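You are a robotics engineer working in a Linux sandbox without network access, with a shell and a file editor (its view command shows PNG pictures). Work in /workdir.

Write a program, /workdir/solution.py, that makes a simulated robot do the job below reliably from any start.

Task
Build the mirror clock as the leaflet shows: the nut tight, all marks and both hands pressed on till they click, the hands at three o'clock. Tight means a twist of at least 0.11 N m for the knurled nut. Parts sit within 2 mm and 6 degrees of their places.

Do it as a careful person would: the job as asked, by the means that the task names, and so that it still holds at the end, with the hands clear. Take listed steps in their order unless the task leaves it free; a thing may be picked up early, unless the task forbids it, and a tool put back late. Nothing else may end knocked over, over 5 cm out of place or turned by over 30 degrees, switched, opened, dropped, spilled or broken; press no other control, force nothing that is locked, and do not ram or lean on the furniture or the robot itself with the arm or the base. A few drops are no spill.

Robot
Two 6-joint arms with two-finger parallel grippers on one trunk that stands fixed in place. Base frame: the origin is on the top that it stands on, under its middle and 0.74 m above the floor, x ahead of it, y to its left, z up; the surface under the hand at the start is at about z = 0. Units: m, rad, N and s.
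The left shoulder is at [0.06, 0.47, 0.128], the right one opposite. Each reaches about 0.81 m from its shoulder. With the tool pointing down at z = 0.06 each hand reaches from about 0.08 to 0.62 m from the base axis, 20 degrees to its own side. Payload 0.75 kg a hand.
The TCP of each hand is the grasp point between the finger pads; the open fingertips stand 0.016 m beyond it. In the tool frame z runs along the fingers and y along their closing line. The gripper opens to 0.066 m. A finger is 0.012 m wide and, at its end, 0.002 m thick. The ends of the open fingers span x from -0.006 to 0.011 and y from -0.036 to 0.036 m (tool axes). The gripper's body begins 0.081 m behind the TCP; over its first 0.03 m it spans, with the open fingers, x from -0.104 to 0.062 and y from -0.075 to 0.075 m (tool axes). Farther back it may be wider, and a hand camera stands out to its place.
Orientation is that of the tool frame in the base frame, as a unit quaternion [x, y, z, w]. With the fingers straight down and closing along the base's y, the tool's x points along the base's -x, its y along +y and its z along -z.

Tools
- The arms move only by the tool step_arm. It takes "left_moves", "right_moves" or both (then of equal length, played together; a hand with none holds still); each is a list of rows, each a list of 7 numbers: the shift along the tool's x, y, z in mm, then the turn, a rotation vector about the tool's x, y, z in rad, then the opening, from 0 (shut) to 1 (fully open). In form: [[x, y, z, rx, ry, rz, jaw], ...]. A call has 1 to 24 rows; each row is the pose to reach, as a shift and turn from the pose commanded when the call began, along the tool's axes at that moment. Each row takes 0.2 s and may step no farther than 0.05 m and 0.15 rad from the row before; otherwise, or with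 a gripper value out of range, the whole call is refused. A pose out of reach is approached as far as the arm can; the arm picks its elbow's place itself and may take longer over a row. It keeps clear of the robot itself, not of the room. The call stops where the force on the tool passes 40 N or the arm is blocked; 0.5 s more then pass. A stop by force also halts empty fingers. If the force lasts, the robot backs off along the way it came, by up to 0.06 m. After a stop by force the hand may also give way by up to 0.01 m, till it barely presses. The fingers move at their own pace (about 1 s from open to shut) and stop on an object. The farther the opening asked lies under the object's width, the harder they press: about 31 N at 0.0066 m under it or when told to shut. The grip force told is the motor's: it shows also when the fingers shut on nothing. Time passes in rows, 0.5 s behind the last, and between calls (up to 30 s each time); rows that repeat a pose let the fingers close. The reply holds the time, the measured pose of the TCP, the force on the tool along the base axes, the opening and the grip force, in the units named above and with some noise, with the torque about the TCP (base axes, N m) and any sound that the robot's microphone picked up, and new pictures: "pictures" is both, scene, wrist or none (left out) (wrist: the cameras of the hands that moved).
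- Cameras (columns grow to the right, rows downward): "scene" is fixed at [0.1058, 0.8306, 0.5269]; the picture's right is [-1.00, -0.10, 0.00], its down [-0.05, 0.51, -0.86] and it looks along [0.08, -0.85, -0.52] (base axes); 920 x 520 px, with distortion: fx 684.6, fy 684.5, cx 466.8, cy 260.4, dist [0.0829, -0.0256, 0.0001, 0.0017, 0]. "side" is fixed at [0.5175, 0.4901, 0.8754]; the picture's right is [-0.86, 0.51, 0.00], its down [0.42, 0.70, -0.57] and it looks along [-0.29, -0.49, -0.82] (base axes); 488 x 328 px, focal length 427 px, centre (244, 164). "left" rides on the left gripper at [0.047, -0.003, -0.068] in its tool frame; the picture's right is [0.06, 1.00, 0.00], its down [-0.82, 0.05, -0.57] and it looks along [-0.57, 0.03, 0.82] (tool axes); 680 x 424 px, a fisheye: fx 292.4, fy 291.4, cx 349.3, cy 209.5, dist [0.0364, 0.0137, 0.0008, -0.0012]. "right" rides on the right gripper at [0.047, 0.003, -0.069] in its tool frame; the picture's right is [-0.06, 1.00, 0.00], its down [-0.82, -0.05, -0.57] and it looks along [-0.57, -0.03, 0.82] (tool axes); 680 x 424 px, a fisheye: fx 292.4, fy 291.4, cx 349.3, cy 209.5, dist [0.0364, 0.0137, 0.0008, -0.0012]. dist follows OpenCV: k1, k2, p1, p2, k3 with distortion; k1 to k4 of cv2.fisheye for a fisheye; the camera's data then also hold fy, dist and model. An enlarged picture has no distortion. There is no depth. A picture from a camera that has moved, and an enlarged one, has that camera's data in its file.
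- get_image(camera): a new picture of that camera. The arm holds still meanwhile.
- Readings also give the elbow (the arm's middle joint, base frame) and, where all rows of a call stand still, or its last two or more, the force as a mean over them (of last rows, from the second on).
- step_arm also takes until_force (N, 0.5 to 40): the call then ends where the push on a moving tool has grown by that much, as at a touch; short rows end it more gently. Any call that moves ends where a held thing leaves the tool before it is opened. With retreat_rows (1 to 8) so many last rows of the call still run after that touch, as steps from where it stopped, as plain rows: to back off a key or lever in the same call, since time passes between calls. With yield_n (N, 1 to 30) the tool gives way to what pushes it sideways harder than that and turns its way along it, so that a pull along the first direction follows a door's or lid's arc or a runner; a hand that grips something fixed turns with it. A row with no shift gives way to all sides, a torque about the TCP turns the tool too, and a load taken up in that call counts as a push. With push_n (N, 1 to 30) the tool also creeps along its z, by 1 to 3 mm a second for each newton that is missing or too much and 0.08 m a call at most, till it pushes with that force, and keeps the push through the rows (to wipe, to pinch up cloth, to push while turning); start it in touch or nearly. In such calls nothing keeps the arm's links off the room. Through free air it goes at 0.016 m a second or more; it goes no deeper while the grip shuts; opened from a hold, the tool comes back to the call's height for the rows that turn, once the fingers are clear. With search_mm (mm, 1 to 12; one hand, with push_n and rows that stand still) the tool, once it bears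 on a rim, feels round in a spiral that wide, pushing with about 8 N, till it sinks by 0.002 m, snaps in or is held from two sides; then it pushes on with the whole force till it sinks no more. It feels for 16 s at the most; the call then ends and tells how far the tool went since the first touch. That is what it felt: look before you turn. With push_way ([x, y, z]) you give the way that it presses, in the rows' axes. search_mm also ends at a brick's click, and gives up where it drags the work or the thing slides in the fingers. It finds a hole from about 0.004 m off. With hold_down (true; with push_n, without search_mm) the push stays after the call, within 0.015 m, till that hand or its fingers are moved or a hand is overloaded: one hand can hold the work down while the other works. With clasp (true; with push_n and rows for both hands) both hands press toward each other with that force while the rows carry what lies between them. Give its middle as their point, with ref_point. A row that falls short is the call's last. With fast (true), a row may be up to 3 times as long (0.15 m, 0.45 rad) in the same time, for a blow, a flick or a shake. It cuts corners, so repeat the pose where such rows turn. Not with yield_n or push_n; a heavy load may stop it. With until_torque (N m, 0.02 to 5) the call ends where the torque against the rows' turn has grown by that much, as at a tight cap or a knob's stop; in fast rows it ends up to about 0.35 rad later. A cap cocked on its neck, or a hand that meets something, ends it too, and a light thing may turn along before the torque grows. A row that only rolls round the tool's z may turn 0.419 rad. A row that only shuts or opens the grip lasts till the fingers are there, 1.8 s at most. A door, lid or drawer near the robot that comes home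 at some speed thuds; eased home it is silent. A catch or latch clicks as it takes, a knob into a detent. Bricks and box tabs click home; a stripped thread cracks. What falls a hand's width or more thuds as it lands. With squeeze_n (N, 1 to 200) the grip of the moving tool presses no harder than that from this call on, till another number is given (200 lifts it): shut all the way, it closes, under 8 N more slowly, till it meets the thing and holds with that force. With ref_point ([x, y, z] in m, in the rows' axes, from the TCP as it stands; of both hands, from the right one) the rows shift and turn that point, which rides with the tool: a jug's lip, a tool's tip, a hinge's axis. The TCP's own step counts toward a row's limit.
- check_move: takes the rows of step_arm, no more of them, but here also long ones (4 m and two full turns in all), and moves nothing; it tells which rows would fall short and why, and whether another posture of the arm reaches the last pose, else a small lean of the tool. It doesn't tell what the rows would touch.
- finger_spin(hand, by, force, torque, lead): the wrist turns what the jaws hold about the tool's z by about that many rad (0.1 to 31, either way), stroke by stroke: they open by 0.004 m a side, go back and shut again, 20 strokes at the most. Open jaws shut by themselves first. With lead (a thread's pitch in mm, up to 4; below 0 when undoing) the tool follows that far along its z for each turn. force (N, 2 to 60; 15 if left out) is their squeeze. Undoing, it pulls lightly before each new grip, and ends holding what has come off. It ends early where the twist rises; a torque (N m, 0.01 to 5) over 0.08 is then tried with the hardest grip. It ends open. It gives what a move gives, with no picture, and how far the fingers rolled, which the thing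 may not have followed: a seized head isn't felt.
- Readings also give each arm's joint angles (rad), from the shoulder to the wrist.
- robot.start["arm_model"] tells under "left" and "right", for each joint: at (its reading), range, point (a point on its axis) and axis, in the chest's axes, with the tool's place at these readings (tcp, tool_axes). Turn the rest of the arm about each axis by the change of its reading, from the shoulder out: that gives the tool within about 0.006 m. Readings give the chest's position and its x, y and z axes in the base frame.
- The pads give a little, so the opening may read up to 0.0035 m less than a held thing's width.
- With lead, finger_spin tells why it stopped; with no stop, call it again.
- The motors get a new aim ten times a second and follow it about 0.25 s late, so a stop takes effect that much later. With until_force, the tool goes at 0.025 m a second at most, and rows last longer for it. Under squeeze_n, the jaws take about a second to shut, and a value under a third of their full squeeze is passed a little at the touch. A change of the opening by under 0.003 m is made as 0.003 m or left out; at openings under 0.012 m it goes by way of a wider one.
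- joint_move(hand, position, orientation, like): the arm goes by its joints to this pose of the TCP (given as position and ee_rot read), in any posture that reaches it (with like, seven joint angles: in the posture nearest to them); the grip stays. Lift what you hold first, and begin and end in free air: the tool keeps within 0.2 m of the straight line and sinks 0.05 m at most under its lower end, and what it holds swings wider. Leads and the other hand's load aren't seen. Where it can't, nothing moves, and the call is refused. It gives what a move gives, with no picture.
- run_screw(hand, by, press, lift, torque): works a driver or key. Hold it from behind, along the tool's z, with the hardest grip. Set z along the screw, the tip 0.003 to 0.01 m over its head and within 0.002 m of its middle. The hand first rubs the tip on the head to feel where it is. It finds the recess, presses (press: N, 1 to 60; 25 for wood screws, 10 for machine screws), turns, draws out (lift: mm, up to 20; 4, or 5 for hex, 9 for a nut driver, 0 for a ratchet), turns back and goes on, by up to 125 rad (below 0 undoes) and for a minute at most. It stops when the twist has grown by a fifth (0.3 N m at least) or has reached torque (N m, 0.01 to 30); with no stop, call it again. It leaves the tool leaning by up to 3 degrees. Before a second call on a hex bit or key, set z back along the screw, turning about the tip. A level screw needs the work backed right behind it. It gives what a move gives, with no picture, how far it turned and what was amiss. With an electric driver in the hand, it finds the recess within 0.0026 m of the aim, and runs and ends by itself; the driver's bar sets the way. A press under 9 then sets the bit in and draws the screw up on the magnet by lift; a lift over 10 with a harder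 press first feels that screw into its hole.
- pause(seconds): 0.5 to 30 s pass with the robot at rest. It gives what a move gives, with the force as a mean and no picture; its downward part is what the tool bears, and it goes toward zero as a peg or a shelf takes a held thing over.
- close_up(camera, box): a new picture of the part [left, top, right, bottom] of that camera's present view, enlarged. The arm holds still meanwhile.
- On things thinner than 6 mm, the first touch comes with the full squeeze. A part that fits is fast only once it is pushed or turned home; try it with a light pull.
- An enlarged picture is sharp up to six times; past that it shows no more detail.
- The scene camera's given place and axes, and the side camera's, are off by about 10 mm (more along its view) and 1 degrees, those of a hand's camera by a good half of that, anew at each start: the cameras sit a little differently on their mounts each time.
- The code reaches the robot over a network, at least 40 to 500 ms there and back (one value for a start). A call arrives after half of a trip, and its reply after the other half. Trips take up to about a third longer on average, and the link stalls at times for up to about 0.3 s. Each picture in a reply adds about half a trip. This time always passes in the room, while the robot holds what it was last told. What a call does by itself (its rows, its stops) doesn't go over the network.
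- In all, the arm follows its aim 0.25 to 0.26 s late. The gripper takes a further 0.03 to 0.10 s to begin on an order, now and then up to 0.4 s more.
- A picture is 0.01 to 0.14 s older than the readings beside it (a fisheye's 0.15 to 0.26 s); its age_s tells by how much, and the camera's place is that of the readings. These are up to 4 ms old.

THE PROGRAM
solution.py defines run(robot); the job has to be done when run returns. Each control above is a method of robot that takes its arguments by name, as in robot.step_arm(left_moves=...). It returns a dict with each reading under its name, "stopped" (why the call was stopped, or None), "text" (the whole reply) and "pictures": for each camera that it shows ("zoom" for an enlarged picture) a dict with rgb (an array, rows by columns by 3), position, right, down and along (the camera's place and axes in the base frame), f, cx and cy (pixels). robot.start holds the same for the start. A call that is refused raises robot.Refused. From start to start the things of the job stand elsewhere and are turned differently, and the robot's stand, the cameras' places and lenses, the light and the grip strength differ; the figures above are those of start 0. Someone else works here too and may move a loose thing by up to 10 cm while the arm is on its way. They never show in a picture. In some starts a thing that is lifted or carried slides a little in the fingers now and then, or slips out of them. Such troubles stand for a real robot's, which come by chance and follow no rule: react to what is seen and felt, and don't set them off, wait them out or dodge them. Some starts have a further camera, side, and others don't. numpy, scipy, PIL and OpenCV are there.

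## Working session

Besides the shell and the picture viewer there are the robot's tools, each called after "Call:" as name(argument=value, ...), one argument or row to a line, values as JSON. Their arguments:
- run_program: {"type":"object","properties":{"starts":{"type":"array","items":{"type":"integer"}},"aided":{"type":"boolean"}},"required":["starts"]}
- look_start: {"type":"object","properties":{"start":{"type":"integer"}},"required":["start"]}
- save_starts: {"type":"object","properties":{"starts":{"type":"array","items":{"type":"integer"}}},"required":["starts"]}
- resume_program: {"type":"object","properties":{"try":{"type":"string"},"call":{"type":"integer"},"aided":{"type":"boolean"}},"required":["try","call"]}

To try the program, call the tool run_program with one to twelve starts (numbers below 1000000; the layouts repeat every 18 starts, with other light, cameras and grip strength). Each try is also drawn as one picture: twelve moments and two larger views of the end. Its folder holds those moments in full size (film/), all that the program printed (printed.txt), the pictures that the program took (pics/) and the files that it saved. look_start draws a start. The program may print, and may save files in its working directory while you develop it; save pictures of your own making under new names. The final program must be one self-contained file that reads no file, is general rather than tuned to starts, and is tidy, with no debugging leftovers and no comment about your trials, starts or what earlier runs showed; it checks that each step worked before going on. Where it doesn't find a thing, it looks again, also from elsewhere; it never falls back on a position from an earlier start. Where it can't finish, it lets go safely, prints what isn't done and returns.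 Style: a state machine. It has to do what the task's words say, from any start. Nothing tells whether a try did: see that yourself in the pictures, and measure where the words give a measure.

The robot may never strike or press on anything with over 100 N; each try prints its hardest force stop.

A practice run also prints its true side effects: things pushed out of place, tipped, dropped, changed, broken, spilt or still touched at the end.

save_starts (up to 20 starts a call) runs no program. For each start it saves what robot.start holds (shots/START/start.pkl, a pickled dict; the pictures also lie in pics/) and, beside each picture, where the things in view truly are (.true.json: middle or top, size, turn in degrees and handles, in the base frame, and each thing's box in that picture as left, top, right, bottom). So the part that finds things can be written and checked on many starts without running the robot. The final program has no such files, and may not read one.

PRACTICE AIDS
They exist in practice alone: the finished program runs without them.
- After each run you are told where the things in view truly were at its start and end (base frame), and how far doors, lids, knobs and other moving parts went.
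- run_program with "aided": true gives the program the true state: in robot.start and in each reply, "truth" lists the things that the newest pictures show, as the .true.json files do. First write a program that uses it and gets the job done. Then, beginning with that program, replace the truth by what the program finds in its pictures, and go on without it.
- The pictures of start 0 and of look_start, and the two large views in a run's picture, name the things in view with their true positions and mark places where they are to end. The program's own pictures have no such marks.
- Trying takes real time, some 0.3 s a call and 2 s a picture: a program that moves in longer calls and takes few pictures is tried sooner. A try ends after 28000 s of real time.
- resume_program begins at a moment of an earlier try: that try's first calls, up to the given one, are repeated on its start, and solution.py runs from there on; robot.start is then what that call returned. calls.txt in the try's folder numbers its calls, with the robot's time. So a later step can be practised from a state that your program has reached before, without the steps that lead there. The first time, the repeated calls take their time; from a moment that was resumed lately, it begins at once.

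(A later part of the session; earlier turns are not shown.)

```bash
cd /workdir && cat src/e_arm.py; cat devjob.py; cat devrobot.py; cat rp.py
```

```text
# ---------------------------------------------------------------- moving an arm

FULL_OPENING = 0.066
ROW_SHIFT, ROW_TURN = 0.045, 0.14
NEAR_FOOT, NEAR_TRUNK = 0.245, 0.15  # within these, the robot may hold the hand off the arm's foot or the trunk
STIFFNESS = np.array([100, 265, 227, 20, 37, 20])  # of the joints, N m per rad


class Trouble(Exception):
    """A step did not work."""


class Arm:
    """One arm. Poses are true poses of the hand frame, except `read` and `command`, which are in the robot's terms."""

    def __init__(self, robot, side):
        self.robot, self.side = robot, side
        self.sign = 1 if side == 'left' else -1
        self.chain = Chain(robot.start, side)
        self.errors = np.zeros(7)
        self.clicked = self.synced = False
        self.take(robot.start)
        self.command, self.opening = self.read, self.width
        self.mounts_read = []
        self.mount = self.seen_mount = self.nominal_mount = inv(self.read) @ Picture(robot.start['pictures'][side]).read
        self.mount_spread = np.diag(np.repeat([0.006, 0.007], 3) ** 2)
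        self.learnt = np.zeros((3, 6))

    def take(self, reply):
        def value(name):
            return np.array(reply[f'{self.side}_{name}'], float)
        self.read = pose(Rotation.from_quat(value('ee_rot')).as_matrix(), value('position')) @ HAND
        self.q = value('joint angles')[JOINTS]
        self.width, self.stopped = float(value('width')), reply.get('stopped')
        self.clicked |= 'snap' in str(reply.get('heard'))
        self.fell_short = 'out of reach' in reply.get('text', '')
        self.picture = None

    def find_mount(self):
        """Finds how the camera truly sits on the hand, where the open fingers show well enough."""
        self.sync()
        if self.width < FULL_OPENING - 0.002:
            self.grip(FULL_OPENING)
        picture = self.photo()
        found = fit_mount(picture, self.nominal_mount, self.width)
        if found is not None:
            self.seen_mount, self.mount_spread = found
            self.mount = self.seen_mount

    def joint_errors(self, q, errors):
        span = np.linalg.norm(self.chain.forward(q)[..., :2, 3] - self.chain.shoulder[:2], axis=-1)
        return errors[:6] + errors[6] * (span - 0.4)[..., None] * np.eye(6)[1]

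    def correction(self, q, errors):
        """The move that takes a pose as read, in posture q, to the true pose."""
        return self.chain.forward(q + self.joint_errors(q, errors)) @ np.linalg.inv(self.chain.forward(q))

    @property
    def hand(self):
        return self.correction(self.q, self.errors) @ self.read

    def camera(self, picture):
        """The true pose of the camera for a picture just taken."""
        return self.correction(self.q, self.errors) @ picture.read @ inv(self.nominal_mount) @ self.mount

    def posture(self, goal):
        """The joint readings at which the hand truly is at the goal, or None where it cannot be."""
        q = self.chain.solve(goal)
        if q is None:
            return None
        q = q - self.joint_errors(q, self.errors)
        return q if (q > self.chain.range[:, 0] + 0.05).all() and (q < self.chain.range[:, 1] - 0.05).all() else None

    def can_take(self, goals, opening):
        """Whether the hand can come down from above through these poses. Near its own body, the robot is asked."""
        postures = [self.posture(T) for T in (lifted(goals[0], 0.03), *goals)]
        if any(q is None for q in postures):
            return False
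        if self.chain.span(goals[-1][:3, 3]) > NEAR_FOOT and norm(goals[-1][:2, 3]) > NEAR_TRUNK:
            return True
        last = [self.chain.forward(q - self.lag(q, np.zeros(6))) for q in postures]
        first = [self.chain.between(self.command, lifted(last[0], 0.1), share) for share in np.linspace(0.2, 1, 5)]
        short = self.robot.check_move(**self.moves(first + last, opening)).get(f'{self.side} hand would fall short', '')
        return all(int(row) <= len(first) for row in re.findall(r'\d+', str(short).split('(')[0]))

    def moves(self, commands, opening):
        before = inv(self.command @ inv(HAND))
        return {self.side + '_moves': [[*map(float, untwist(before @ T @ inv(HAND)) * [1000, 1000, 1000, 1, 1, 1]),
                                        float(min(opening / FULL_OPENING, 1))] for T in commands]}

    def play(self, commands, opening=None, **options):
        """Sends poses, given in the robot's terms, as rows."""
        self.opening = self.opening if opening is None else opening
        for first in range(0, len(commands), 24):
            part = commands[first:first + 24]
            self.take(self.robot.step_arm(**self.moves(part, self.opening), **options))
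            self.command = part[-1]
            self.synced &= not (self.stopped or self.fell_short)
            if self.stopped or (self.fell_short and not near(self.read, self.command, 0.015, 0.06)):
                self.command = self.read
                if self.stopped and 'until_torque' in options:
                    return
                raise Trouble(f'the {self.side} arm was stopped ({self.stopped or "out of reach"})')

    def sync(self):
        """Makes the command known again, as it is not at the start or after a stop."""
        if not self.synced:
            command = self.chain.forward(self.q - self.lag(self.q, np.zeros(6)))
            tool = command @ inv(HAND)
            self.take(self.robot.joint_move(hand=self.side, position=tool[:3, 3].tolist(),
                                            orientation=Rotation.from_matrix(tool[:3, :3]).as_quat().tolist(),
                                            like=np.insert(self.q, 2, 0.0).tolist()))
            self.command, self.synced = command, True

    def grip(self, opening):
        self.play([self.command], opening)

    def photo(self):
        """A picture from the hand's camera. As that lags, the arm rests first. Its place is the hand's finest reading."""
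        if self.picture is None:
            self.take(self.robot.pause(seconds=0.5))
            self.picture = Picture(self.robot.get_image(camera=self.side)['pictures'][self.side])
            self.mounts_read.append(untwist(inv(self.read) @ self.picture.read))
            self.nominal_mount = twist(np.mean(self.mounts_read, 0))
            self.read = self.picture.read @ inv(self.nominal_mount)
        return self.picture

    def zoom(self, point, half):
        """An enlarged picture of what lies within `half` of the point."""
        whole = self.photo()
        point = apply(inv(self.camera(whole)), point)
        reach = min(half * whole.f[0] / norm(point), whole.height / 2 - 2)
        middle = np.clip(whole.project(point), reach + 1, [whole.width - 1 - reach, whole.height - 1 - reach])
        box = [int(x) for x in (*(middle - reach), *(middle + reach))]
        return Picture(self.robot.close_up(camera=self.side, box=box)['pictures']['zoom'], whole)

    def way(self, first, last, shift=ROW_SHIFT):
        """Poses one row apart that lead from one command to another."""
        count = 1
        while True:
            poses = [first] + [self.chain.between(first, last, (k + 1) / count) for k in range(count)]
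            steps = np.array([untwist(HAND @ inv(a) @ b @ inv(HAND)) for a, b in zip(poses, poses[1:])])
            need = max(np.linalg.norm(steps[:, :3], axis=1).max() / shift, np.linalg.norm(steps[:, 3:], axis=1).max() / ROW_TURN)
            if need <= 1:
                return poses[1:]
            count = max(count + 1, int(count * need))

    def lag(self, q, way):
        """How far the joints end from their command in posture q, after a slow move in the given directions."""
        span = self.chain.span(self.chain.forward(q)[:3, 3])
        sag = np.array([0, 0.040 * span, 0.008, 0, 0.001, 0])
        friction = np.array([0.0042, 0.025 * span, 0.008, 0.002, 0.003, 0.0055])
        learnt = np.where(way > 0, self.learnt[0], np.where(way < 0, self.learnt[1], self.learnt[:2].mean(0)))
        return sag - way * friction + learnt

    def go(self, goal, opening=None, via=(), shift=ROW_SHIFT, **options):
        """Moves by way of the given poses to the goal, to within a few millimetres."""
        commands, before = [self.command], self.q
        for T in [*via, goal]:
            q = self.posture(T)
            if q is None:
                raise Trouble('a pose is out of reach')
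            way = np.clip((q - before) / 0.03, -1, 1)
            commands += self.way(commands[-1], self.chain.forward(q - self.lag(q, 0.7 * way)), shift)
            before = q
        self.play(commands[1:], opening, **options)

    def rise(self, height, shift):
        poses = [self.chain.within_reach(lifted(self.hand, z)) for z in sorted({min(height, 0.03), height})]
        if any(self.posture(T) is None for T in poses):
            self.play(self.way(self.command, self.chain.within_reach(lifted(self.command, height)), shift))
        else:
            self.go(poses[-1], via=poses[:-1], shift=shift)

    def step_joints(self, change, rows=2, **options):
        """A small move of the joints, with their friction allowed for."""
        way = np.sign(change) * (np.abs(change) > 0.0004)
        before, now = self.q, self.chain.solve(self.command, self.q)
        expected = self.lag(before + change, way)
        aim = before + change - expected
        aim = np.where(way * (aim - now) < np.abs(change) * np.abs(way), now + change, aim)
        aim = np.where((way == 0) & (np.arange(6) > 2), now, aim)
        poses = list(self.chain.forward(np.linspace(now, aim, rows + 1)[1:]))
        self.play(poses, **options)
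        moved = way * (self.q - before) > 0.002
        for k, direction in enumerate((1, -1)):
            self.learnt[k] += 0.4 * (moved & (way == direction)) * np.clip(self.q - aim - expected, -0.006, 0.006)

    def miss(self, goal, hand=None):
        hand = self.hand if hand is None else hand
        return np.r_[goal[:3, 3] - hand[:3, 3], rotvec(goal[:3, :3] @ hand[:3, :3].T)]

    def correct(self, miss, coarse, **options):
        """One correction. Unless it is coarse, the shoulder and waist stand still and the wrist leans a little."""
        J = self.chain.jacobian(self.q)[1]
        change = np.zeros(6)
        if coarse:
            change = np.linalg.solve(J, miss)
        else:
            free = [2, 3, 4, 5] if abs(miss[2]) > 0.001 else [3, 4, 5]
            weights = np.array([1, 1, 1, 0.003, 0.003, 0.1])
            change[free] = np.linalg.lstsq(weights[:, None] * J[:, free], weights * miss, rcond=None)[0]
        self.step_joints(change, rows=max(2, int(norm(miss[:3]) / 0.008) + 1), **options)

    def settle(self, goal, across, up, attempts=5):
        """Corrects till the hand is that near to the goal, across and in height."""
        for _ in range(attempts):
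            miss = self.miss(goal)
            if norm(miss[:2]) < across and abs(miss[2]) < up and norm(miss[3:]) < 0.03:
                return
            self.correct(miss, norm(miss[:2]) > 0.004 or norm(miss[3:5]) > 0.025)

    def bear(self, goal, force, rows=3, **options):
        """Keeps the hand over the goal, at the height it has, and bears down with about that force."""
        q = self.posture(pose(goal[:3, :3], [*goal[:2, 3], self.hand[2, 3]]))
        if q is None:
            raise Trouble('a pose is out of reach')
        give = -force * self.chain.jacobian(q)[1][2] / STIFFNESS
        aim = q + give - self.lag(q, np.sign(give) * (np.abs(give) > 0.001))
        now = self.chain.solve(self.command, self.q)
        self.play(list(self.chain.forward(np.linspace(now, aim, rows + 1)[1:])), **options)

    def wiggle(self, radius):
        """Circles the fingertips and rocks them about their axis, by the wrist alone."""
        q = self.chain.solve(self.command, self.q)
        turns = 0.9 * np.arange(10)
        sizes = (radius / 0.2 + 0.003) * np.array([0.5, *[1] * 8, 0])
        changes = sizes[:, None] * np.c_[np.zeros((10, 3)), np.cos(turns), np.sin(turns), 3 * np.sin(1.7 * turns)]
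        self.play(list(self.chain.forward(q + changes)))

    def roll(self, angle, step, **options):
        """Turns the hand about its axis by the last joint alone; counterclockwise is above 0."""
        q = self.chain.solve(self.command, self.q)
        angles = np.linspace(0, angle, int(abs(angle) / step) + 2)[1:] * np.sign(self.chain.axes[5, 2])
        self.play(list(self.chain.forward(q + angles[:, None] * np.eye(6)[5])), **options)

    def torque_after(self, angle):
        """Rolls the hand a little. Gives the torque that then stands against that, the joint's friction included."""
        self.roll(angle, 0.1)
        return -np.sign(angle) * np.mean([self.robot.pause(seconds=0.5)[self.side + '_torque'][2] for _ in range(4)])

# ---- tracing (not part of the final program)
import functools as _ft, os as _os
_T0=_tm.time()
def _P(T):
    if T is None: return None
    return f"{mm(T[:3,3]).tolist()} t{np.degrees(tilt_of(T)):.1f} y{np.degrees(yaw_of(T)):.1f}"
def _wrap(owner,name,after=None,before=None):
    f=getattr(owner,name) if owner else globals()[name]
    @_ft.wraps(f)
    def g(*a,**k):
        if before: say(before(*a,**k))
        try: r=f(*a,**k)
        except Exception as e:
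            if before and name in _STATES: say('!!',name,repr(e)[:200])
            if name in _STATES and not isinstance(e,Trouble): say(_tb.format_exc())
            raise
        if after: say(after(r,*a,**k))
        return r
    if owner: setattr(owner,name,g)
    else: globals()[name]=g
_STATES='calibrate survey choose look pick carry set_down insert press screw straighten check recover find_dial give_up finish'.split()
for _n in _STATES: _wrap(Job,_n,before=(lambda n:lambda s:f"== {n} {s.arm.side[0]} {s.seat.name if s.seat else ''} t{s.robot.t:.0f} call{s.robot.n} w{_tm.time()-_T0:.0f}"+(f" at {mm(s.thing.place).tolist()}" if n=='look' else ''))(_n))
_wrap(Job,'glance',after=lambda r,s:'glance '+' '.join(f"{b.colour[0]}{len(b.kinds)}{np.round(b.place[:2]*1000).astype(int).tolist()}" for b in r).replace(', ',',')+f' things {len(s.things)}')
_wrap(Job,'see_dial',after=lambda r,s:f'dial {_P(s.dial)}')
_wrap(Job,'measure',after=lambda r,s,kind,g,l:f'measure {kind.name} s{r[1]:.2f} {_P(r[0])} guess-off {mm(untwist(inv(g[0])@r[0])).tolist()}')
_wrap(Job,'inspect',after=lambda r,s:f'held {_P(s.held)}')
_wrap(Job,'measure_seated',after=lambda r,s,*h:f'seated {_P(r)}')
_wrap(Calibration,'agrees',after=lambda r,s:f'cal max {np.abs(s.misses(s.x)).max():.1f} views {[len(v) for v in s.views.values()]} dial {_P(s.dial)} '+' '.join(str(mm(a.errors).tolist()) for a in s.arms))
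_wrap(None,'recognise',after=lambda r,*a:f'recognise {r[0].name if r[0] else None} s{r[2]:.2f} {_P(r[1])}')
_wrap(None,'plan_grasp',after=lambda r,arm,rel,kind,part,*a:'  no grasp' if r[0] is None else f'  grasp {arm.side[0]} c{r[2]:.1f} {_P(r[0])} head{arm.chain.heading(r[0]):.2f} w{r[1]} held {_P(inv(r[0])@part)}')
_wrap(None,'plan_seating',after=lambda r,*a:f'seating {_P(r)}')
_wrap(None,'plan_spot',after=lambda r,arm,rel,kind,held,*a:f'spot {_P(r)} part {_P(r@held)}')
_wrap(Arm,'bear',after=lambda r,s,g,f,**k:f'   bear {f} off {mm(-s.miss(g)).tolist()}')
_wrap(Arm,'settle',after=lambda r,s,g,*a:f'   settled off {mm(-s.miss(g)).tolist()}')
_wrap(Arm,'roll',after=lambda r,s,*a,**k:f"   roll q5 {s.q[5]} torque {s.robot.last[s.side+'_torque']}")
_run0=run
_print=print
def print(*a,file=None,**k):
    if file is None and str(a[0]).startswith(('Not done','The clock','t','Traceback')) or file is None and 'Error' in str(a[0]): _print(*[str(x)[:600] for x in a])
    _print(*a,file=_LOG)
def _main(robot):
    job=Job(robot)
    if ONLY: job.todo=[s for s in job.todo if ONLY(s)]
    job.run(); print(f't{robot.t:.0f} calls {robot.n} pics {robot.npic}')
run=guarded(_main)
_wrap(Arm,'torque_after',after=lambda r,s,a:f'torque {r:.3f}')
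_wrap(Job,'tighten',after=lambda r,s,h:f'tighten {r:.3f}')
def _truth(s):
    t=s.robot.truth
    if not t: return ''
    t=t['things'] if isinstance(t,dict) else t
    return 'TRUE '+' '.join(f"{x['name']} {x['yaw']}" for x in t if 'nut' in x['name'] or 'rosette' in x['name'])
_wrap(Job,'look_at_seat',after=lambda r,s,*a:_truth(s))
_wrap(Job,'wind_back',after=lambda r,s,*a:_truth(s))


# ---- development wrapper (not part of the final program)
import pickle as _pk, time as _tm, traceback as _tb
np.set_printoptions(precision=4,suppress=True,linewidth=200)
_LOG=open('log.txt','w',buffering=1)
_W0=_tm.time()
def say(*a):
    print(*[np.round(x,4) if isinstance(x,(np.ndarray,float)) else x for x in a],file=_LOG)
LIMIT=1700
class Limit(BaseException): pass
def mm(x): return np.round(np.asarray(x)*1000,1)
class Recorder:
    def __init__(s,robot):
        s._r=robot; s.start=robot.start; s.Refused=robot.Refused; s._f=open('calls.pkl','wb'); s.n=0; s.npic=0; s.truth=robot.start.get('truth'); s.t=0
        _pk.dump(('start',{},s._strip(robot.start)),s._f)
    def _strip(s,r):
        r=dict(r); r['pictures']={k:{a:b for a,b in v.items() if a!='rgb'} for k,v in r.get('pictures',{}).items()}
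        return r
    def __getattr__(s,name):
        def call(**kw):
            s.n+=1
            if s.t>LIMIT: raise Limit('dev time limit')
            r=getattr(s._r,name)(**kw)
            s.last=r; s.npic+=len(r.get('pictures',{}))
            if r.get('truth'): s.truth=r['truth']
            _pk.dump((name,kw,s._strip(r)),s._f); s._f.flush()
            side=kw.get('hand') or ('left' if 'left_moves' in kw else 'right' if 'right_moves' in kw else None)
            if side and 'time_s' in r:
                s.t=r['time_s']
                extra=[l for l in r['text'].split('\n') if l and not l.startswith(('left_','right_','chest','time_s')) and 'joints allow' not in l and not l.startswith(('stops so far','stopped'))]
                opts={k:v for k,v in kw.items() if not k.endswith('_moves') and k not in('hand','pictures','position','orientation')}
                say(f"  [{s.n} {name[:5]} {side[0]} t{r['time_s']:.0f} w{_tm.time()-_W0:.0f} n{len(kw.get(side+'_moves',[]))}"+(f" pic{s.npic}" if r.get('pictures') else '')+']',opts or '',mm(r[side+'_position']),'F',r[side+'_ft_force'],'w',r[side+'_width'],r[side+'_gripper_force'],(r['stopped'] or '')[:70],extra or '')
            elif r.get('pictures'): say(f"  [{s.n} {name} pic{s.npic}]")
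            return r
        return call
def guarded(f):
    def run(robot):
        try: f(Recorder(robot))
        except (Exception,Limit): say(_tb.format_exc()); print(_tb.format_exc()[-600:])
    return run
"""replays a run with its own solution.py and dumps camera poses per picture: my/views_RUN.pkl"""
import sys,pickle,os,glob,time,cv2,numpy as np
def calls(run):
    out=[]; f=open(f'/workdir/runs/{run}/calls.pkl','rb')
    pics=sorted((x for x in glob.glob(f'/workdir/runs/{run}/pics/*.png') if not os.path.basename(x).startswith('000_')),key=lambda x:int(os.path.basename(x).split('_')[0]))
    k=0
    while True:
        try: c=pickle.load(f)
        except EOFError: break
        for n in c[2]['pictures']:
            if c[0]=='start': c[2]['pictures'][n]['file']=f'/workdir/runs/{run}/pics/000_{n}.png'
            else:
                if k<len(pics): c[2]['pictures'][n]['file']=pics[k]
                k+=1
        out.append(c)
    return out
def rgb(r):
    r=dict(r); r['pictures']={k:dict(d,rgb=cv2.imread(d['file'])[:,:,::-1]) for k,d in r['pictures'].items()}; return r
class Done(BaseException): pass
class Robot:
    class Refused(Exception): pass
    def __init__(s,run,upto=10**9): s.C=calls(run); s.start=rgb(s.C[0][2]); s.n=0; s.upto=upto; s.t=0
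    def __getattr__(s,name):
        def call(**kw):
            s.n+=1
            if s.n>=len(s.C) or s.n>s.upto: raise Done()
            assert s.C[s.n][0]==name,(s.n,name,s.C[s.n][0])
            s.last=s.C[s.n][2]
            return rgb(s.last)
        return call
def load(run):
    src=open(f'/workdir/runs/{run}/solution.py').read().split('# ---- development wrapper')[0]
    g={}; exec(compile(src,'sol','exec'),g); return g
def replay(run,upto=10**9,hook=None):
    g=load(run); r=Robot(run,upto); job=g['Job'](r); views=[]
    for name in('photo','zoom'):
        def mk(f,name):
            def w(a,*x):
                p=f(a,*x); d=list(r.last['pictures'].values())[0]
                views.append(dict(n=r.n,side=a.side,file=d['file'],cam=a.camera(p),hand=a.hand,width=a.width,dial=job.dial,zoom=name=='zoom',mount=a.mount,held=job.held,seat=job.seat.name if job.seat else None,done=[s.name for s in job.done],q={b.side:b.q for b in job.arms},hands={b.side:b.hand for b in job.arms}))
                return p
            return w
        setattr(g['Arm'],name,mk(getattr(g['Arm'],name),name))
    if hook: hook(g,job)
    try: job.run()
    except Done: pass
    return g,job,views
if __name__=='__main__':
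    for run in sys.argv[1:]:
        t=time.time(); g,job,v=replay(run); pickle.dump(v,open(f'/workdir/my/views_{run}.pkl','wb')); print(run,len(v),time.time()-t)
```

```bash
cd /workdir && cat runs/024_start65/printed.txt | head -3; wc -l runs/024_start65/calls.txt; awk '{print $4}' runs/024_start65/calls.txt | uniq -c | awk '{printf "%s:%s ", $2,$1}' | fold -w 200 | tail -12; ls runs/024_start65/pics | tail -12
```

```text
yellow mark at 1, pick: the part is out of reach
yellow mark at 5, pick: the part is out of reach
yellow mark at 5, pick: the part is out of reach
1157 runs/024_start65/calls.txt
ve:1 step_arm:1 pause:1 get_image:1 check_move:2 step_arm:1 pause:1 get_image:1 close_up:1 check_move:2 step_arm:3 pause:1 get_image:1 close_up:1 check_move:40 step_arm:2 check_move:1 step_arm:2 pause
:1 get_image:1 check_move:1 step_arm:2 pause:1 get_image:1 check_move:2 step_arm:1 pause:1 get_image:1 close_up:1 check_move:2 step_arm:3 pause:1 get_image:1 close_up:1 check_move:40 step_arm:2 check_
move:1 step_arm:2 pause:1 get_image:1 check_move:1 step_arm:2 pause:1 get_image:1 check_move:2 step_arm:1 pause:1 get_image:1 close_up:1 check_move:2 step_arm:3 pause:1 get_image:1 close_up:1 check_mo
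ve:40 step_arm:2 check_move:1 step_arm:2 pause:1 get_image:1 check_move:1 step_arm:1 pause:1 get_image:1 check_move:2 step_arm:1 pause:1 get_image:1 close_up:1 check_move:2 step_arm:3 pause:1 get_imag
e:1 close_up:1 check_move:40 step_arm:2 check_move:1 step_arm:2 pause:1 get_image:1 check_move:1 step_arm:2 pause:1 get_image:1 check_move:2 step_arm:1 pause:1 get_image:1 close_up:1 check_move:1 step
_arm:3 pause:1 get_image:1 close_up:1 check_move:40 step_arm:2 check_move:1 step_arm:2 pause:1 get_image:1 check_move:1 step_arm:2 pause:1 get_image:1 check_move:2 step_arm:1 pause:1 get_image:1 close
_up:1 check_move:1 step_arm:3 pause:1 get_image:1 close_up:1 check_move:40 step_arm:2 check_move:3 step_arm:2 pause:1 get_image:1 check_move:1 step_arm:1 pause:1 get_image:1 step_arm:1 pause:1 get_ima
ge:1 close_up:1 check_move:2 step_arm:1 pause:1 get_image:1 close_up:1 check_move:2 step_arm:3 pause:1 get_image:1 close_up:1 check_move:40 step_arm:2 check_move:1 step_arm:2 pause:1 get_image:1 check
_move:1 step_arm:1 pause:1 get_image:1 check_move:2 step_arm:1 pause:1 get_image:1 close_up:1 check_move:2 step_arm:3 pause:1 get_image:1 close_up:1 check_move:40 step_arm:2 check_move:1 step_arm:2 pa
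use:1 get_image:1 check_move:1 step_arm:2 pause:1 get_image:1 check_move:2 step_arm:1 pause:1 get_image:1 close_up:1 check_move:1 step_arm:3 pause:1 get_image:1 close_up:1 check_move:40 step_arm:2 che
ck_move:1 step_arm:2 pause:1 get_image:1 check_move:1 step_arm:2 pause:1 get_image:1 check_move:2 step_arm:1 pause:1 get_image:1 close_up:1 check_move:2 step_arm:3 pause:1 get_image:1 close_up:1 step_
arm:2 937_right.json
937_right.png
938_zoom.json
938_zoom.png
944_right.json
944_right.png
945_zoom.json
945_zoom.png
995_right.json
995_right.png
999_right.json
999_right.png
```

```bash
cd /workdir && cat mont.py | head -20; ls runs/024_start64/pics/*zoom.png | sort -t/ -k4 -n | tail -14; cat src/f_parts.py
```

```text
import sys,cv2,numpy as np
def mont(files,out,cols=3,w=680):
    ims=[]
    for f in files:
        im=cv2.imread(f) if isinstance(f,str) else f.copy()
        im=cv2.resize(im,(w,int(round(w*im.shape[0]/im.shape[1]))),interpolation=cv2.INTER_AREA)
        if isinstance(f,str): cv2.putText(im,f.split('/')[-1][:-4],(3,16),0,0.55,(0,0,255),2)
        ims.append(im)
    rows=[]
    for i in range(0,len(ims),cols):
        r=ims[i:i+cols]; h=max(x.shape[0] for x in r)
        r=[np.pad(x,((0,h-x.shape[0]),(0,0),(0,0))) for x in r]
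        while len(r)<cols: r.append(np.zeros_like(r[0]))
        rows.append(np.hstack(r))
    cv2.imwrite(out,np.vstack(rows))
if __name__=='__main__':
    mont(sys.argv[4:],sys.argv[1],int(sys.argv[2]),int(sys.argv[3]))
runs/024_start64/pics/684_zoom.png
runs/024_start64/pics/688_zoom.png
runs/024_start64/pics/702_zoom.png
runs/024_start64/pics/713_zoom.png
runs/024_start64/pics/724_zoom.png
runs/024_start64/pics/730_zoom.png
runs/024_start64/pics/734_zoom.png
runs/024_start64/pics/745_zoom.png
runs/024_start64/pics/749_zoom.png
runs/024_start64/pics/753_zoom.png
runs/024_start64/pics/757_zoom.png
runs/024_start64/pics/762_zoom.png
runs/024_start64/pics/771_zoom.png
runs/024_start64/pics/782_zoom.png


# ---------------------------------------------------------------- the parts and how they look
# Part frame: origin in the middle of the underside (of a hand's hub), z up, x along a hand's blade or to a lobe.

MAT_Z = 0.008
ROUND = np.pi / 18  # the step in which round parts are turned


def turned(*levels, count=32, phase=0.0):
    """The corners of a solid of revolution, given as (radius, height) levels."""
    return np.concatenate([ring(radius, z, count, phase) for radius, z in levels])


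def blade(half_outline):
    return np.array([(x, side * y, z) for x, y in half_outline for side in (-1, 1) for z in (0.8, 2.8)])


def postures(tilts, ways, turns):
    """Orientations to try: each tilt toward each of several ways, with each turn about the part's own axis."""
    return np.array([rot_z(way) @ rot_y(np.radians(tilt)) @ rot_z(turn - way)
                     for tilt in tilts
                     for way in (np.arange(ways) * 2 * np.pi / ways if tilt % 180 else [0])
                     for turn in (np.add(turns, way) if tilt == 90 else turns)])


class Kind:
    """A kind of part, sizes in millimetres: convex solids, inlays of another colour on top, and rims seen on top."""

    def __init__(self, name, colour, solids, inlays, rims, symmetry, orientations, width, tips):
        self.name, self.colour, self.orientations = name, colour, orientations
        self.solids, self.inlays, self.rims = ([0.001 * np.asarray(x) for x in group] for group in (solids, inlays, rims))
        self.corners = np.concatenate(self.solids)
        self.height = self.corners[:, 2].max()
        self.middle = np.array([0, 0, self.height / 2])
        self.centre = (self.corners.min(0) + self.corners.max(0)) / 2
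        self.radius = np.linalg.norm(self.corners - self.centre, axis=1).max()
        self.turns = np.array([pose(rot_z(a)) for a in np.arange(0, 6.28, symmetry)])  # those that leave it the same
        self.is_mark, self.is_hand = name.endswith('mark'), name.endswith('hand')
        skews = (0.15, 0.3, 0.45) if self.is_hand else (0.2,) if symmetry > ROUND else ()
        self.skews = [pose(rot_z(a)) for a in (0, *np.outer(skews, [1, -1]).ravel())]  # those by which it may be off
        self.width = 0.001 * width  # between the fingers
        self.tips = 0.001 * tips  # how high above its underside the fingertips take it
        self.cloud = np.r_[self.corners[::3], np.linspace(self.middle, self.corners[self.corners[:, 0].argmax()], 12)]


def round_mark(colour):
    return Kind(colour + ' mark', colour, [turned((10.4, 0), (11, 0.6), (11, 15.1), (10.1, 16))], [ring(4.6, 16, 32)], [],
                ROUND, postures((0, 20, 40, 90, 180), 18, [0]), 22, 8)


def clock_hand(name, colour, hub, stem, leaf, rims):
    return Kind(name, colour, [turned((7, 0), (8, 1), *hub), blade(stem), blade(leaf)], [], rims,
                2 * np.pi, None, 16.5, 3.5)


YELLOW, GREEN = round_mark('yellow'), round_mark('green')
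RED = Kind('red mark', 'red', [turned((13.3, 0), (14.15, 0.6), (14.15, 15.4), (13.3, 16), count=4, phase=np.pi / 4)],
           [ring(5.65, 16, 4, np.pi / 4)], [], np.pi / 2,
           postures((0, 20, 40, 90, 180), 18, np.radians(np.arange(0, 90, 10))), 20, 8)
ROSETTE = Kind('rosette', 'orange', [turned((22.3, 0), (23, 0.7), (23, 9.2))]
               + [turned((5.9, 0), (6.63, 0.7), (6.63, 9.3), (6, 10), count=16) + lobe for lobe in ring(21.1, 0, 10)],
               [ring(2.6, 10, 12) + dot for dot in ring(22.15, 0, 10)], [], np.pi / 5,
               postures((0, 15), 12, np.radians(np.arange(0, 36, 4))), 52.3, 3.5)
NUT = Kind('nut', 'yellow', [turned((12.2, 0), (12.8, 0.7), (12.8, 8.4), (12.05, 9.2))], [],
           [ring(5.27, 9.2, 32), ring(12.05, 9.2, 32)], ROUND, postures((0, 20, 40, 90), 12, [0]), 25, 3.5)
HOUR_HAND = clock_hand('hour hand', 'white', [(8, 9.7), (7.7, 10)], [(6, 3), (32.7, 1.93)],
                       [(31.7, 1.93), (37, 4.4), (42.9, 6.5), (48.7, 5.75), (56, 0.5)], [ring(2.55, 10, 24)])
MINUTE_HAND = clock_hand('minute hand', 'yellow', [(8.05, 10), (7.5, 10.5), (5, 12), (1.5, 13)], [(6, 3.1), (57.8, 1.87)],
                         [(56.8, 1.87), (61.9, 3.33), (67.5, 4.62), (73, 3.9), (80, 0.5)], [])
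KINDS = [RED, YELLOW, GREEN, ROSETTE, NUT, HOUR_HAND, MINUTE_HAND]


def tones(rgb, blur):
    """Per pixel: red over green, green over blue and brightness, as logarithms."""
    c = np.log(cv2.GaussianBlur(rgb.astype(np.float32), (0, 0), blur) + 8)
    return np.dstack([c[..., 0] - c[..., 1], c[..., 1] - c[..., 2], c[..., 1]])


def table_tones(picture):
    red, yellow, light = np.moveaxis(tones(picture.rgb, 0.6), -1, 0)
    wood = (red > -0.05) & (red < 0.42) & (yellow > 0.08) & (yellow < 0.62) & (light > 4)
    return [np.median(x[wood]) for x in (red, yellow, light)] if wood.mean() > 0.05 else (0.2, 0.3, 4.9)


def colour_masks(picture):
    """For each colour of part, the pixels that have it."""
    red, yellow, light = np.moveaxis(tones(picture.rgb, 0.6 if picture.fisheye else 1.5), -1, 0)
    red_0, yellow_0, light_0 = table_tones(picture.whole)
    warm, pale = red - red_0 - 0.55 * (yellow - yellow_0), red_0 + yellow_0 - red - yellow
    return {'red': (warm > 0.17) & (yellow > -0.1) & (yellow < 0.12 + 0.3 * red) & (light > 2.7),
            'orange': (warm > 0.08) & (yellow > 0.2 + 0.3 * red) & (red > red_0 + 0.18) & (light > 3.3),
            'green': (warm < -0.25) & (red < red_0 - 0.2) & (yellow > 0.02) & (light > 3.2),
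            'yellow': (warm < -0.06) & (yellow > yellow_0 + 0.24) & (red > -0.12) & (light > 3.3),
            'white': (pale > 0.1) & (pale < 0.5) & (red > red_0 - 0.25) & (light > light_0 - (0.3 if picture.fisheye else 0.55))}


class Blob:
    """A patch of one colour, measured as if it lay on the table, or on the dial where it is seen against that."""

    def __init__(self, colour, contour, picture, camera, dial):
        self.colour, self.contour = colour, contour
        off_axis = norm(picture.on_plane(camera, contour, dial[2, 3] + 0.006).mean(0)[:2] - dial[:2, 3])
        radii = np.linalg.norm(picture.on_plane(camera, contour, dial[2, 3]) - dial[:3, 3], axis=1)
        self.on_rim = np.mean(np.abs(radii - DIAL_RADIUS) < 0.012) > 0.65
        z = dial[2, 3] + 0.006 if off_axis < DIAL_RADIUS else MAT_Z + 0.006
        self.outline = picture.on_plane(camera, contour, z)
        flat = self.outline[:, :2].astype(np.float32)
        (x, y), sides, _ = cv2.minAreaRect(flat)
        self.place = np.array([x, y, z])
        self.distance = norm(self.place - camera[:3, 3])
        self.area, self.length, self.width = cv2.contourArea(flat), max(sides), min(sides)
        self.uncut = bool(picture.inside(contour, 3).all())
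        self.kinds = [kind for kind in KINDS if kind.colour == colour and self.may_be(kind)]

    def may_be(self, kind):
        if kind.is_hand:
            return 0.7 < self.length / np.ptp(kind.corners[:, 0]) < 1.4 and self.width < 0.034 and self.area > 150e-6
        if kind is ROSETTE:
            return 0.04 < self.length < 0.085 and self.area > 500e-6
        return 0.017 < self.length < 0.05 and self.width > 0.011 and self.area > 150e-6


def stands_out(blob, picture, mask):
    """Whether a blob is filled with its colour, and is no mere shine on the table or a piece of the dial's white rim."""
    x, y, width, height = cv2.boundingRect(blob.contour.astype(np.int32))
    gap = 1.5 if picture.fisheye else 5
    window = np.s_[max(y - 15, 0):y + height + 15, max(x - 15, 0):x + width + 15]
    inside = cv2.fillPoly(np.zeros_like(mask), [blob.contour.astype(np.int32)], 1)[window]
    if mask[window][inside > 0].mean() < 0.55:
        return False
    if blob.colour != 'white':
        return True
    tone, outside = tones(picture.rgb[window], 0.6), cv2.distanceTransform(1 - inside, cv2.DIST_L2, 3)
    steps = tone[(outside > gap) & (outside < 2.7 * gap)] - np.median(tone[inside > 0], 0)
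    return np.percentile(np.linalg.norm(steps, axis=1), 25) > 0.12 and not blob.on_rim


def find_blobs(picture, camera, dial):
    """The patches that may be parts."""
    blobs = []
    size = 3 if picture.fisheye else 9
    for colour, mask in colour_masks(picture).items():
        mask = mask.astype(np.uint8)
        if colour == 'white' and not picture.fisheye:  # without the dots and lines on the dial
            line = 1 + 2 * int(0.0013 * picture.f[0] / norm(picture.on_plane(camera, picture.c, dial[2, 3]) - camera[:3, 3]))
            mask = cv2.morphologyEx(mask, cv2.MORPH_OPEN, cv2.getStructuringElement(cv2.MORPH_ELLIPSE, (line, line)))
        mask = cv2.morphologyEx(mask, cv2.MORPH_CLOSE, np.ones((size, size), np.uint8))
        if not picture.fisheye:
            mask = cv2.morphologyEx(mask, cv2.MORPH_OPEN, np.ones((5, 5), np.uint8))
        found = [Blob(colour, contour[:, 0].astype(float), picture, camera, dial)
                 for contour in cv2.findContours(mask, cv2.RETR_EXTERNAL, cv2.CHAIN_APPROX_NONE)[0]
                 if cv2.contourArea(contour) > 4 * size * size]
        blobs += [blob for blob in found if blob.kinds and stands_out(blob, picture, mask)]
    return blobs


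def guess_poses(kind, blob, camera):
    """Poses in the camera's frame, no two alike, whose outline best matches a blob's; with each, whether it stands level."""
    rays = unit(apply(inv(camera), blob.outline))
    aim = turn_between(UP, rays.mean(0))
    rays = rays @ aim
    ways = ring(1, 0, 36)[:, :2]
    seen = (rays[:, :2] / rays[:, 2:] @ ways.T).max(0)
    distance = norm(blob.place - camera[:3, 3])
    orientations = camera[:3, :3].T @ kind.orientations
    corners = (kind.corners - kind.centre) @ np.swapaxes(aim.T @ orientations, 1, 2)
    reach = (corners[..., :2] / (distance + corners[..., 2:]) @ ways.T).max(1)
    basis = np.concatenate([reach[..., None], np.broadcast_to(ways, (len(reach), 36, 2))], -1)
    solution = np.linalg.pinv(basis) @ seen
    miss = distance * np.std(np.einsum('kij,kj->ki', basis, solution) - seen, axis=1)
    places = np.c_[solution[:, 1:], np.ones(len(miss))] @ aim.T * (distance / solution[:, :1]) - orientations @ kind.centre
    poses = []
    order = np.argsort(miss + 0.001 * np.abs(solution[:, 0] - 1))
    for k in [order[kind.orientations[order, 2, 2] > 0.99][0], *order]:
        if all(T[:3, 2] @ orientations[k, :, 2] < (0.985 if kind is ROSETTE else 0.88) for T in poses):
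            poses.append(pose(orientations[k], places[k]))
            if len(poses) == 6:
                break
    return [(T, k == 0) for k, T in enumerate(poses)]


def guess_hand(kind, blob, camera, levels):
    """Likewise for a hand, of which the blob may be only a piece: its point or its hub is at one end of that."""
    rays = blob.outline - camera[:3, 3]
    poses = []
    for level in levels:
        for end in ([kind.corners[:, 0].max(), 0, 0.002], [kind.corners[:, 0].min(), 0, 0.005]):
            flat = camera[:3, 3] + rays * ((level + end[2] - camera[2, 3]) / rays[:, 2:])
            axis = np.linalg.svd(flat - flat.mean(0), full_matrices=False)[2][0]
            for along in (flat @ axis, -flat @ axis):
                point = flat[along > along.max() - 0.001].mean(0)
                way = (point - flat.mean(0)) * end[0]
                poses.append(inv(camera) @ pose(rot_z(np.arctan2(way[1], way[0])), point) @ inv(pose(p=end)))
    return [(T, True) for T in poses] + [(T, False) for T in poses[:4]]


def behind_fingers(points, eye, width):
    """Which points of the hand frame the fingers hide from the eye."""
    p = points[:, None] + np.linspace(0.01, 0.5, 50)[:, None] * (eye - points)[:, None]
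    x, y, z = p[..., 0], np.abs(p[..., 1]) - width / 2, p[..., 2]
    return ((z > -0.001) & (y > 0.0012) & (y < 0.003 + 0.5 * z) & (x > -0.0066 - 0.3 * z) & (x < 0.0062 + 0.2 * z)).any(1)


class Fitter:
    """Fits parts to the edges of one close picture. Poses are in the camera's frame."""

    def __init__(self, picture, mount, width):
        self.picture, self.mount, self.width = picture, mount, width
        self.tones = tones(picture.rgb, 1.0)
        bins = np.clip((self.tones - [-1.6, -1.6, 2.0]) / [0.1, 0.1, 0.25], 0, [35, 43, 15]).astype(int)
        self.bins = np.ravel_multi_index(np.moveaxis(bins, -1, 0), (36, 44, 16))

    def pixels(self, T, points):
        return self.picture.project(apply(T, points))

    def faces_camera(self, kind, T):
        return T[:3, 2] @ unit(apply(T, 2 * kind.middle)) < -0.25

    def scale(self, kind, T):
        """Pixels per metre at the part."""
        return self.picture.f[0] / apply(T, kind.middle)[2]

    def likeness(self, kind, T):
        """How much each pixel is coloured like the part rather than like what is round it, from 0 to 1."""
        body, inlay = np.zeros((2, *self.bins.shape), np.uint8)
        for solid in kind.solids:
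            cv2.fillConvexPoly(body, cv2.convexHull(np.round(self.pixels(T, solid)).astype(np.int32)), 1)
        for curve in (kind.inlays if self.faces_camera(kind, T) else []):
            cv2.fillPoly(inlay, [np.round(self.pixels(T, curve)).astype(np.int32)], 1)
        body[inlay > 0] = 0
        gap = 0.0006 * self.scale(kind, T)
        inside = cv2.distanceTransform(body, cv2.DIST_L2, 3) > gap
        outside = cv2.distanceTransform(1 - body, cv2.DIST_L2, 3)
        shares = []
        for region in (inside, (outside > gap) & (outside < 10 * gap)):
            counts = np.bincount(self.bins[region], minlength=36 * 44 * 16).reshape(36, 44, 16) / max(region.sum(), 1)
            shares.append(gaussian_filter(counts, (0.6, 0.6, 0.8)).ravel() + 1e-6)
        return (shares[0] / (shares[0] + shares[1])).astype(np.float32)[self.bins]

    def outline(self, kind, T):
        """Visible points of the part's edges, their normals away from its colour, and whether the colour changes there."""
        curves = []
        for solid in kind.solids:
            pixels = self.pixels(T, solid).astype(np.float32)
            order = cv2.convexHull(pixels, returnPoints=False)[:, 0]
            curves.append((solid[order], pixels[order], 1))
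        hulls = [pixels for _, pixels, _ in curves]
        if self.faces_camera(kind, T):
            curves += [(curve, self.pixels(T, curve), -1) for curve in kind.inlays]
            curves += [(curve, self.pixels(T, curve), 0) for curve in kind.rims]
        spacing = 0.0009 * self.scale(kind, T)
        result = []
        for points, pixels, sense in curves:
            sides = np.roll(pixels, -1, 0) - pixels
            ends = np.r_[0, np.cumsum(np.linalg.norm(sides, axis=1))]
            along = np.interp(np.arange(spacing / 2, ends[-1], spacing), ends, np.arange(len(ends)))
            k, share = along.astype(int) % len(points), along[:, None] % 1
            here = pixels[k] + share * sides[k]
            normals = unit(sides[k])[:, ::-1] * [1, -1]
            normals *= (sense or 1) * np.sign(((here - pixels.mean(0)) * normals).sum(1))[:, None]
            free = np.array([sense < 1 or all(hull is pixels or cv2.pointPolygonTest(hull, tuple(map(float, u)), True) < -2
                                              for hull in hulls) for u in here], bool)
            spots = points[k] + share * (np.roll(points, -1, 0) - points)[k]
            result.append(np.c_[spots, normals, np.full(len(k), abs(sense))][free])
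        result = np.concatenate(result)
        shown = self.picture.inside(self.pixels(T, result[:, :3]), 4)
        shown &= ~behind_fingers(apply(self.mount @ T, result[:, :3]), self.mount[:3, 3], self.width)
        return result[shown, :3], result[shown, 3:5], result[shown, 5] > 0

    def edges(self, likeness, pixels, normals, coloured, reach):
        """For each point, how far along its normal the best edge lies, and how strong that edge is."""
        steps = np.arange(-int(reach) - 3, int(reach) + 4)
        line = pixels[:, None] + steps[:, None] * normals[:, None]

        def change(values):
            return values[:, :-4] + values[:, 1:-3] - values[:, 3:-1] - values[:, 4:]
        contrast = np.linalg.norm(change(sample(self.tones, line)) * [1, 1, 0.7], axis=-1) / 2
        contrast = contrast / (contrast + 0.2)
        fall = change(sample(likeness, line)) / 2
        strength = np.where(coloured[:, None], contrast * np.clip(0.3 + fall, 0.05, 1), 0.7 * contrast)
        k = 1 + np.argmax((strength * np.exp(-0.4 * (steps[2:-2] / reach) ** 2))[:, 1:-1], 1)
        before, best, after = (strength[np.arange(len(k)), k + d] for d in (-1, 0, 1))
        return steps[2:-2][k] + np.clip(0.5 * (before - after) / np.minimum(before + after - 2 * best, -1e-6), -1, 1), best

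    def refine(self, kind, T, leash, reaches=(0.002, 0.0012, 0.0007, 0.0004)):
        """The part's pose near T, and the share of its edges that the picture bears out."""
        for reach in reaches:
            points, normals, coloured = self.outline(kind, T)
            if len(points) < 20:
                return T, 0.0
            scale, pixels = self.scale(kind, T), self.pixels(T, points)
            shift, strength = self.edges(self.likeness(kind, T), pixels, normals, coloured, max(3.0, reach * scale))
            seen, weight = pixels + shift[:, None] * normals, np.minimum(strength / 0.3, 1) / (0.25 * reach * scale)

            def moved(x):
                return T @ pose(p=kind.middle) @ twist(x * SMALL) @ pose(p=-kind.middle)
            x = fit(lambda x: ((self.pixels(moved(x), points) - seen) * normals).sum(1) * weight,
                    lambda x: np.r_[leash(moved(x)), x / 20], np.zeros(6), 2)[0]
            T = moved(x)
        miss = ((self.pixels(T, points) - seen) * normals).sum(1) / scale
        return T, float(np.mean(np.minimum(strength / 0.25, 1) * np.exp(-0.5 * (miss / (0.0004 if kind is NUT else 0.00022)) ** 2)))

    def shows_mirror(self, kind, T):
        """Whether the top of a mark at that pose has a patch in its middle that is not of the mark's colour."""
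        def tint(radii):
            points = np.concatenate([ring(radius, kind.height, 16) for radius in radii])
            return sample(self.tones, self.pixels(T, points))[:, :2]
        body = np.median(tint((0.0082, 0.009)), 0)
        return np.percentile(np.linalg.norm(tint((0.001, 0.002, 0.003, 0.0036)) - body, axis=1), 70) > 0.3 * norm(body)


def flipped(kind, T):
    return T @ pose(p=kind.middle) @ pose(rot_x(np.pi)) @ pose(p=-kind.middle)


def foot_of(kind, T):
    return float(apply(T, kind.corners)[:, 2].min())


def recognise(fitter, camera, blob, levels):
    """The kind and the pose in the base frame that explain a blob best, and how well; the part rests on one of the levels."""
    best = None, None, 0.0
    for kind in blob.kinds:
        def rests(T):
            return np.array([min(foot_of(kind, camera @ T) - levels, key=abs) / 0.001])

        def keeps(axis, give):
            return lambda T: np.r_[rests(T), np.cross(T[:3, 2], axis) / give]
        for guess, level in guess_hand(kind, blob, camera, levels) if kind.is_hand else guess_poses(kind, blob, camera):
            if kind.is_mark and guess[:3, 2] @ guess[:3, 3] > 0:
                guess = flipped(kind, guess)
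            T, _ = fitter.refine(kind, guess, keeps(guess[:3, 2], 0.003 if level else 0.05), (0.0035, 0.002, 0.0012))
            if kind.is_mark and not fitter.shows_mirror(kind, T):
                T = flipped(kind, T)
            T, score = fitter.refine(kind, T, keeps(guess[:3, 2], 0.003 if level else 1), (0.001, 0.0007, 0.0004))
            score -= 0.08 * (not level) + 0.03 * max(abs(rests(T)[0]) - 2.5, 0)
            if kind is NUT and tilt_of(camera @ T) > np.pi / 2:
                T = flipped(kind, T)
            if score > best[2]:
                best = kind, camera @ T, score
            if kind.is_hand and score > 0.8:
                break
    return best
```

```bash
cd /workdir && P=runs/024_start64/pics; python3 mont.py my/m1.png 4 400 $P/730_zoom.png $P/734_zoom.png $P/745_zoom.png $P/749_zoom.png $P/753_zoom.png $P/757_zoom.png $P/762_zoom.png $P/771_zoom.png $P/782_zoom.png $P/761_right.png $P/770_right.png $P/781_right.png
```

```text
(no output)
```

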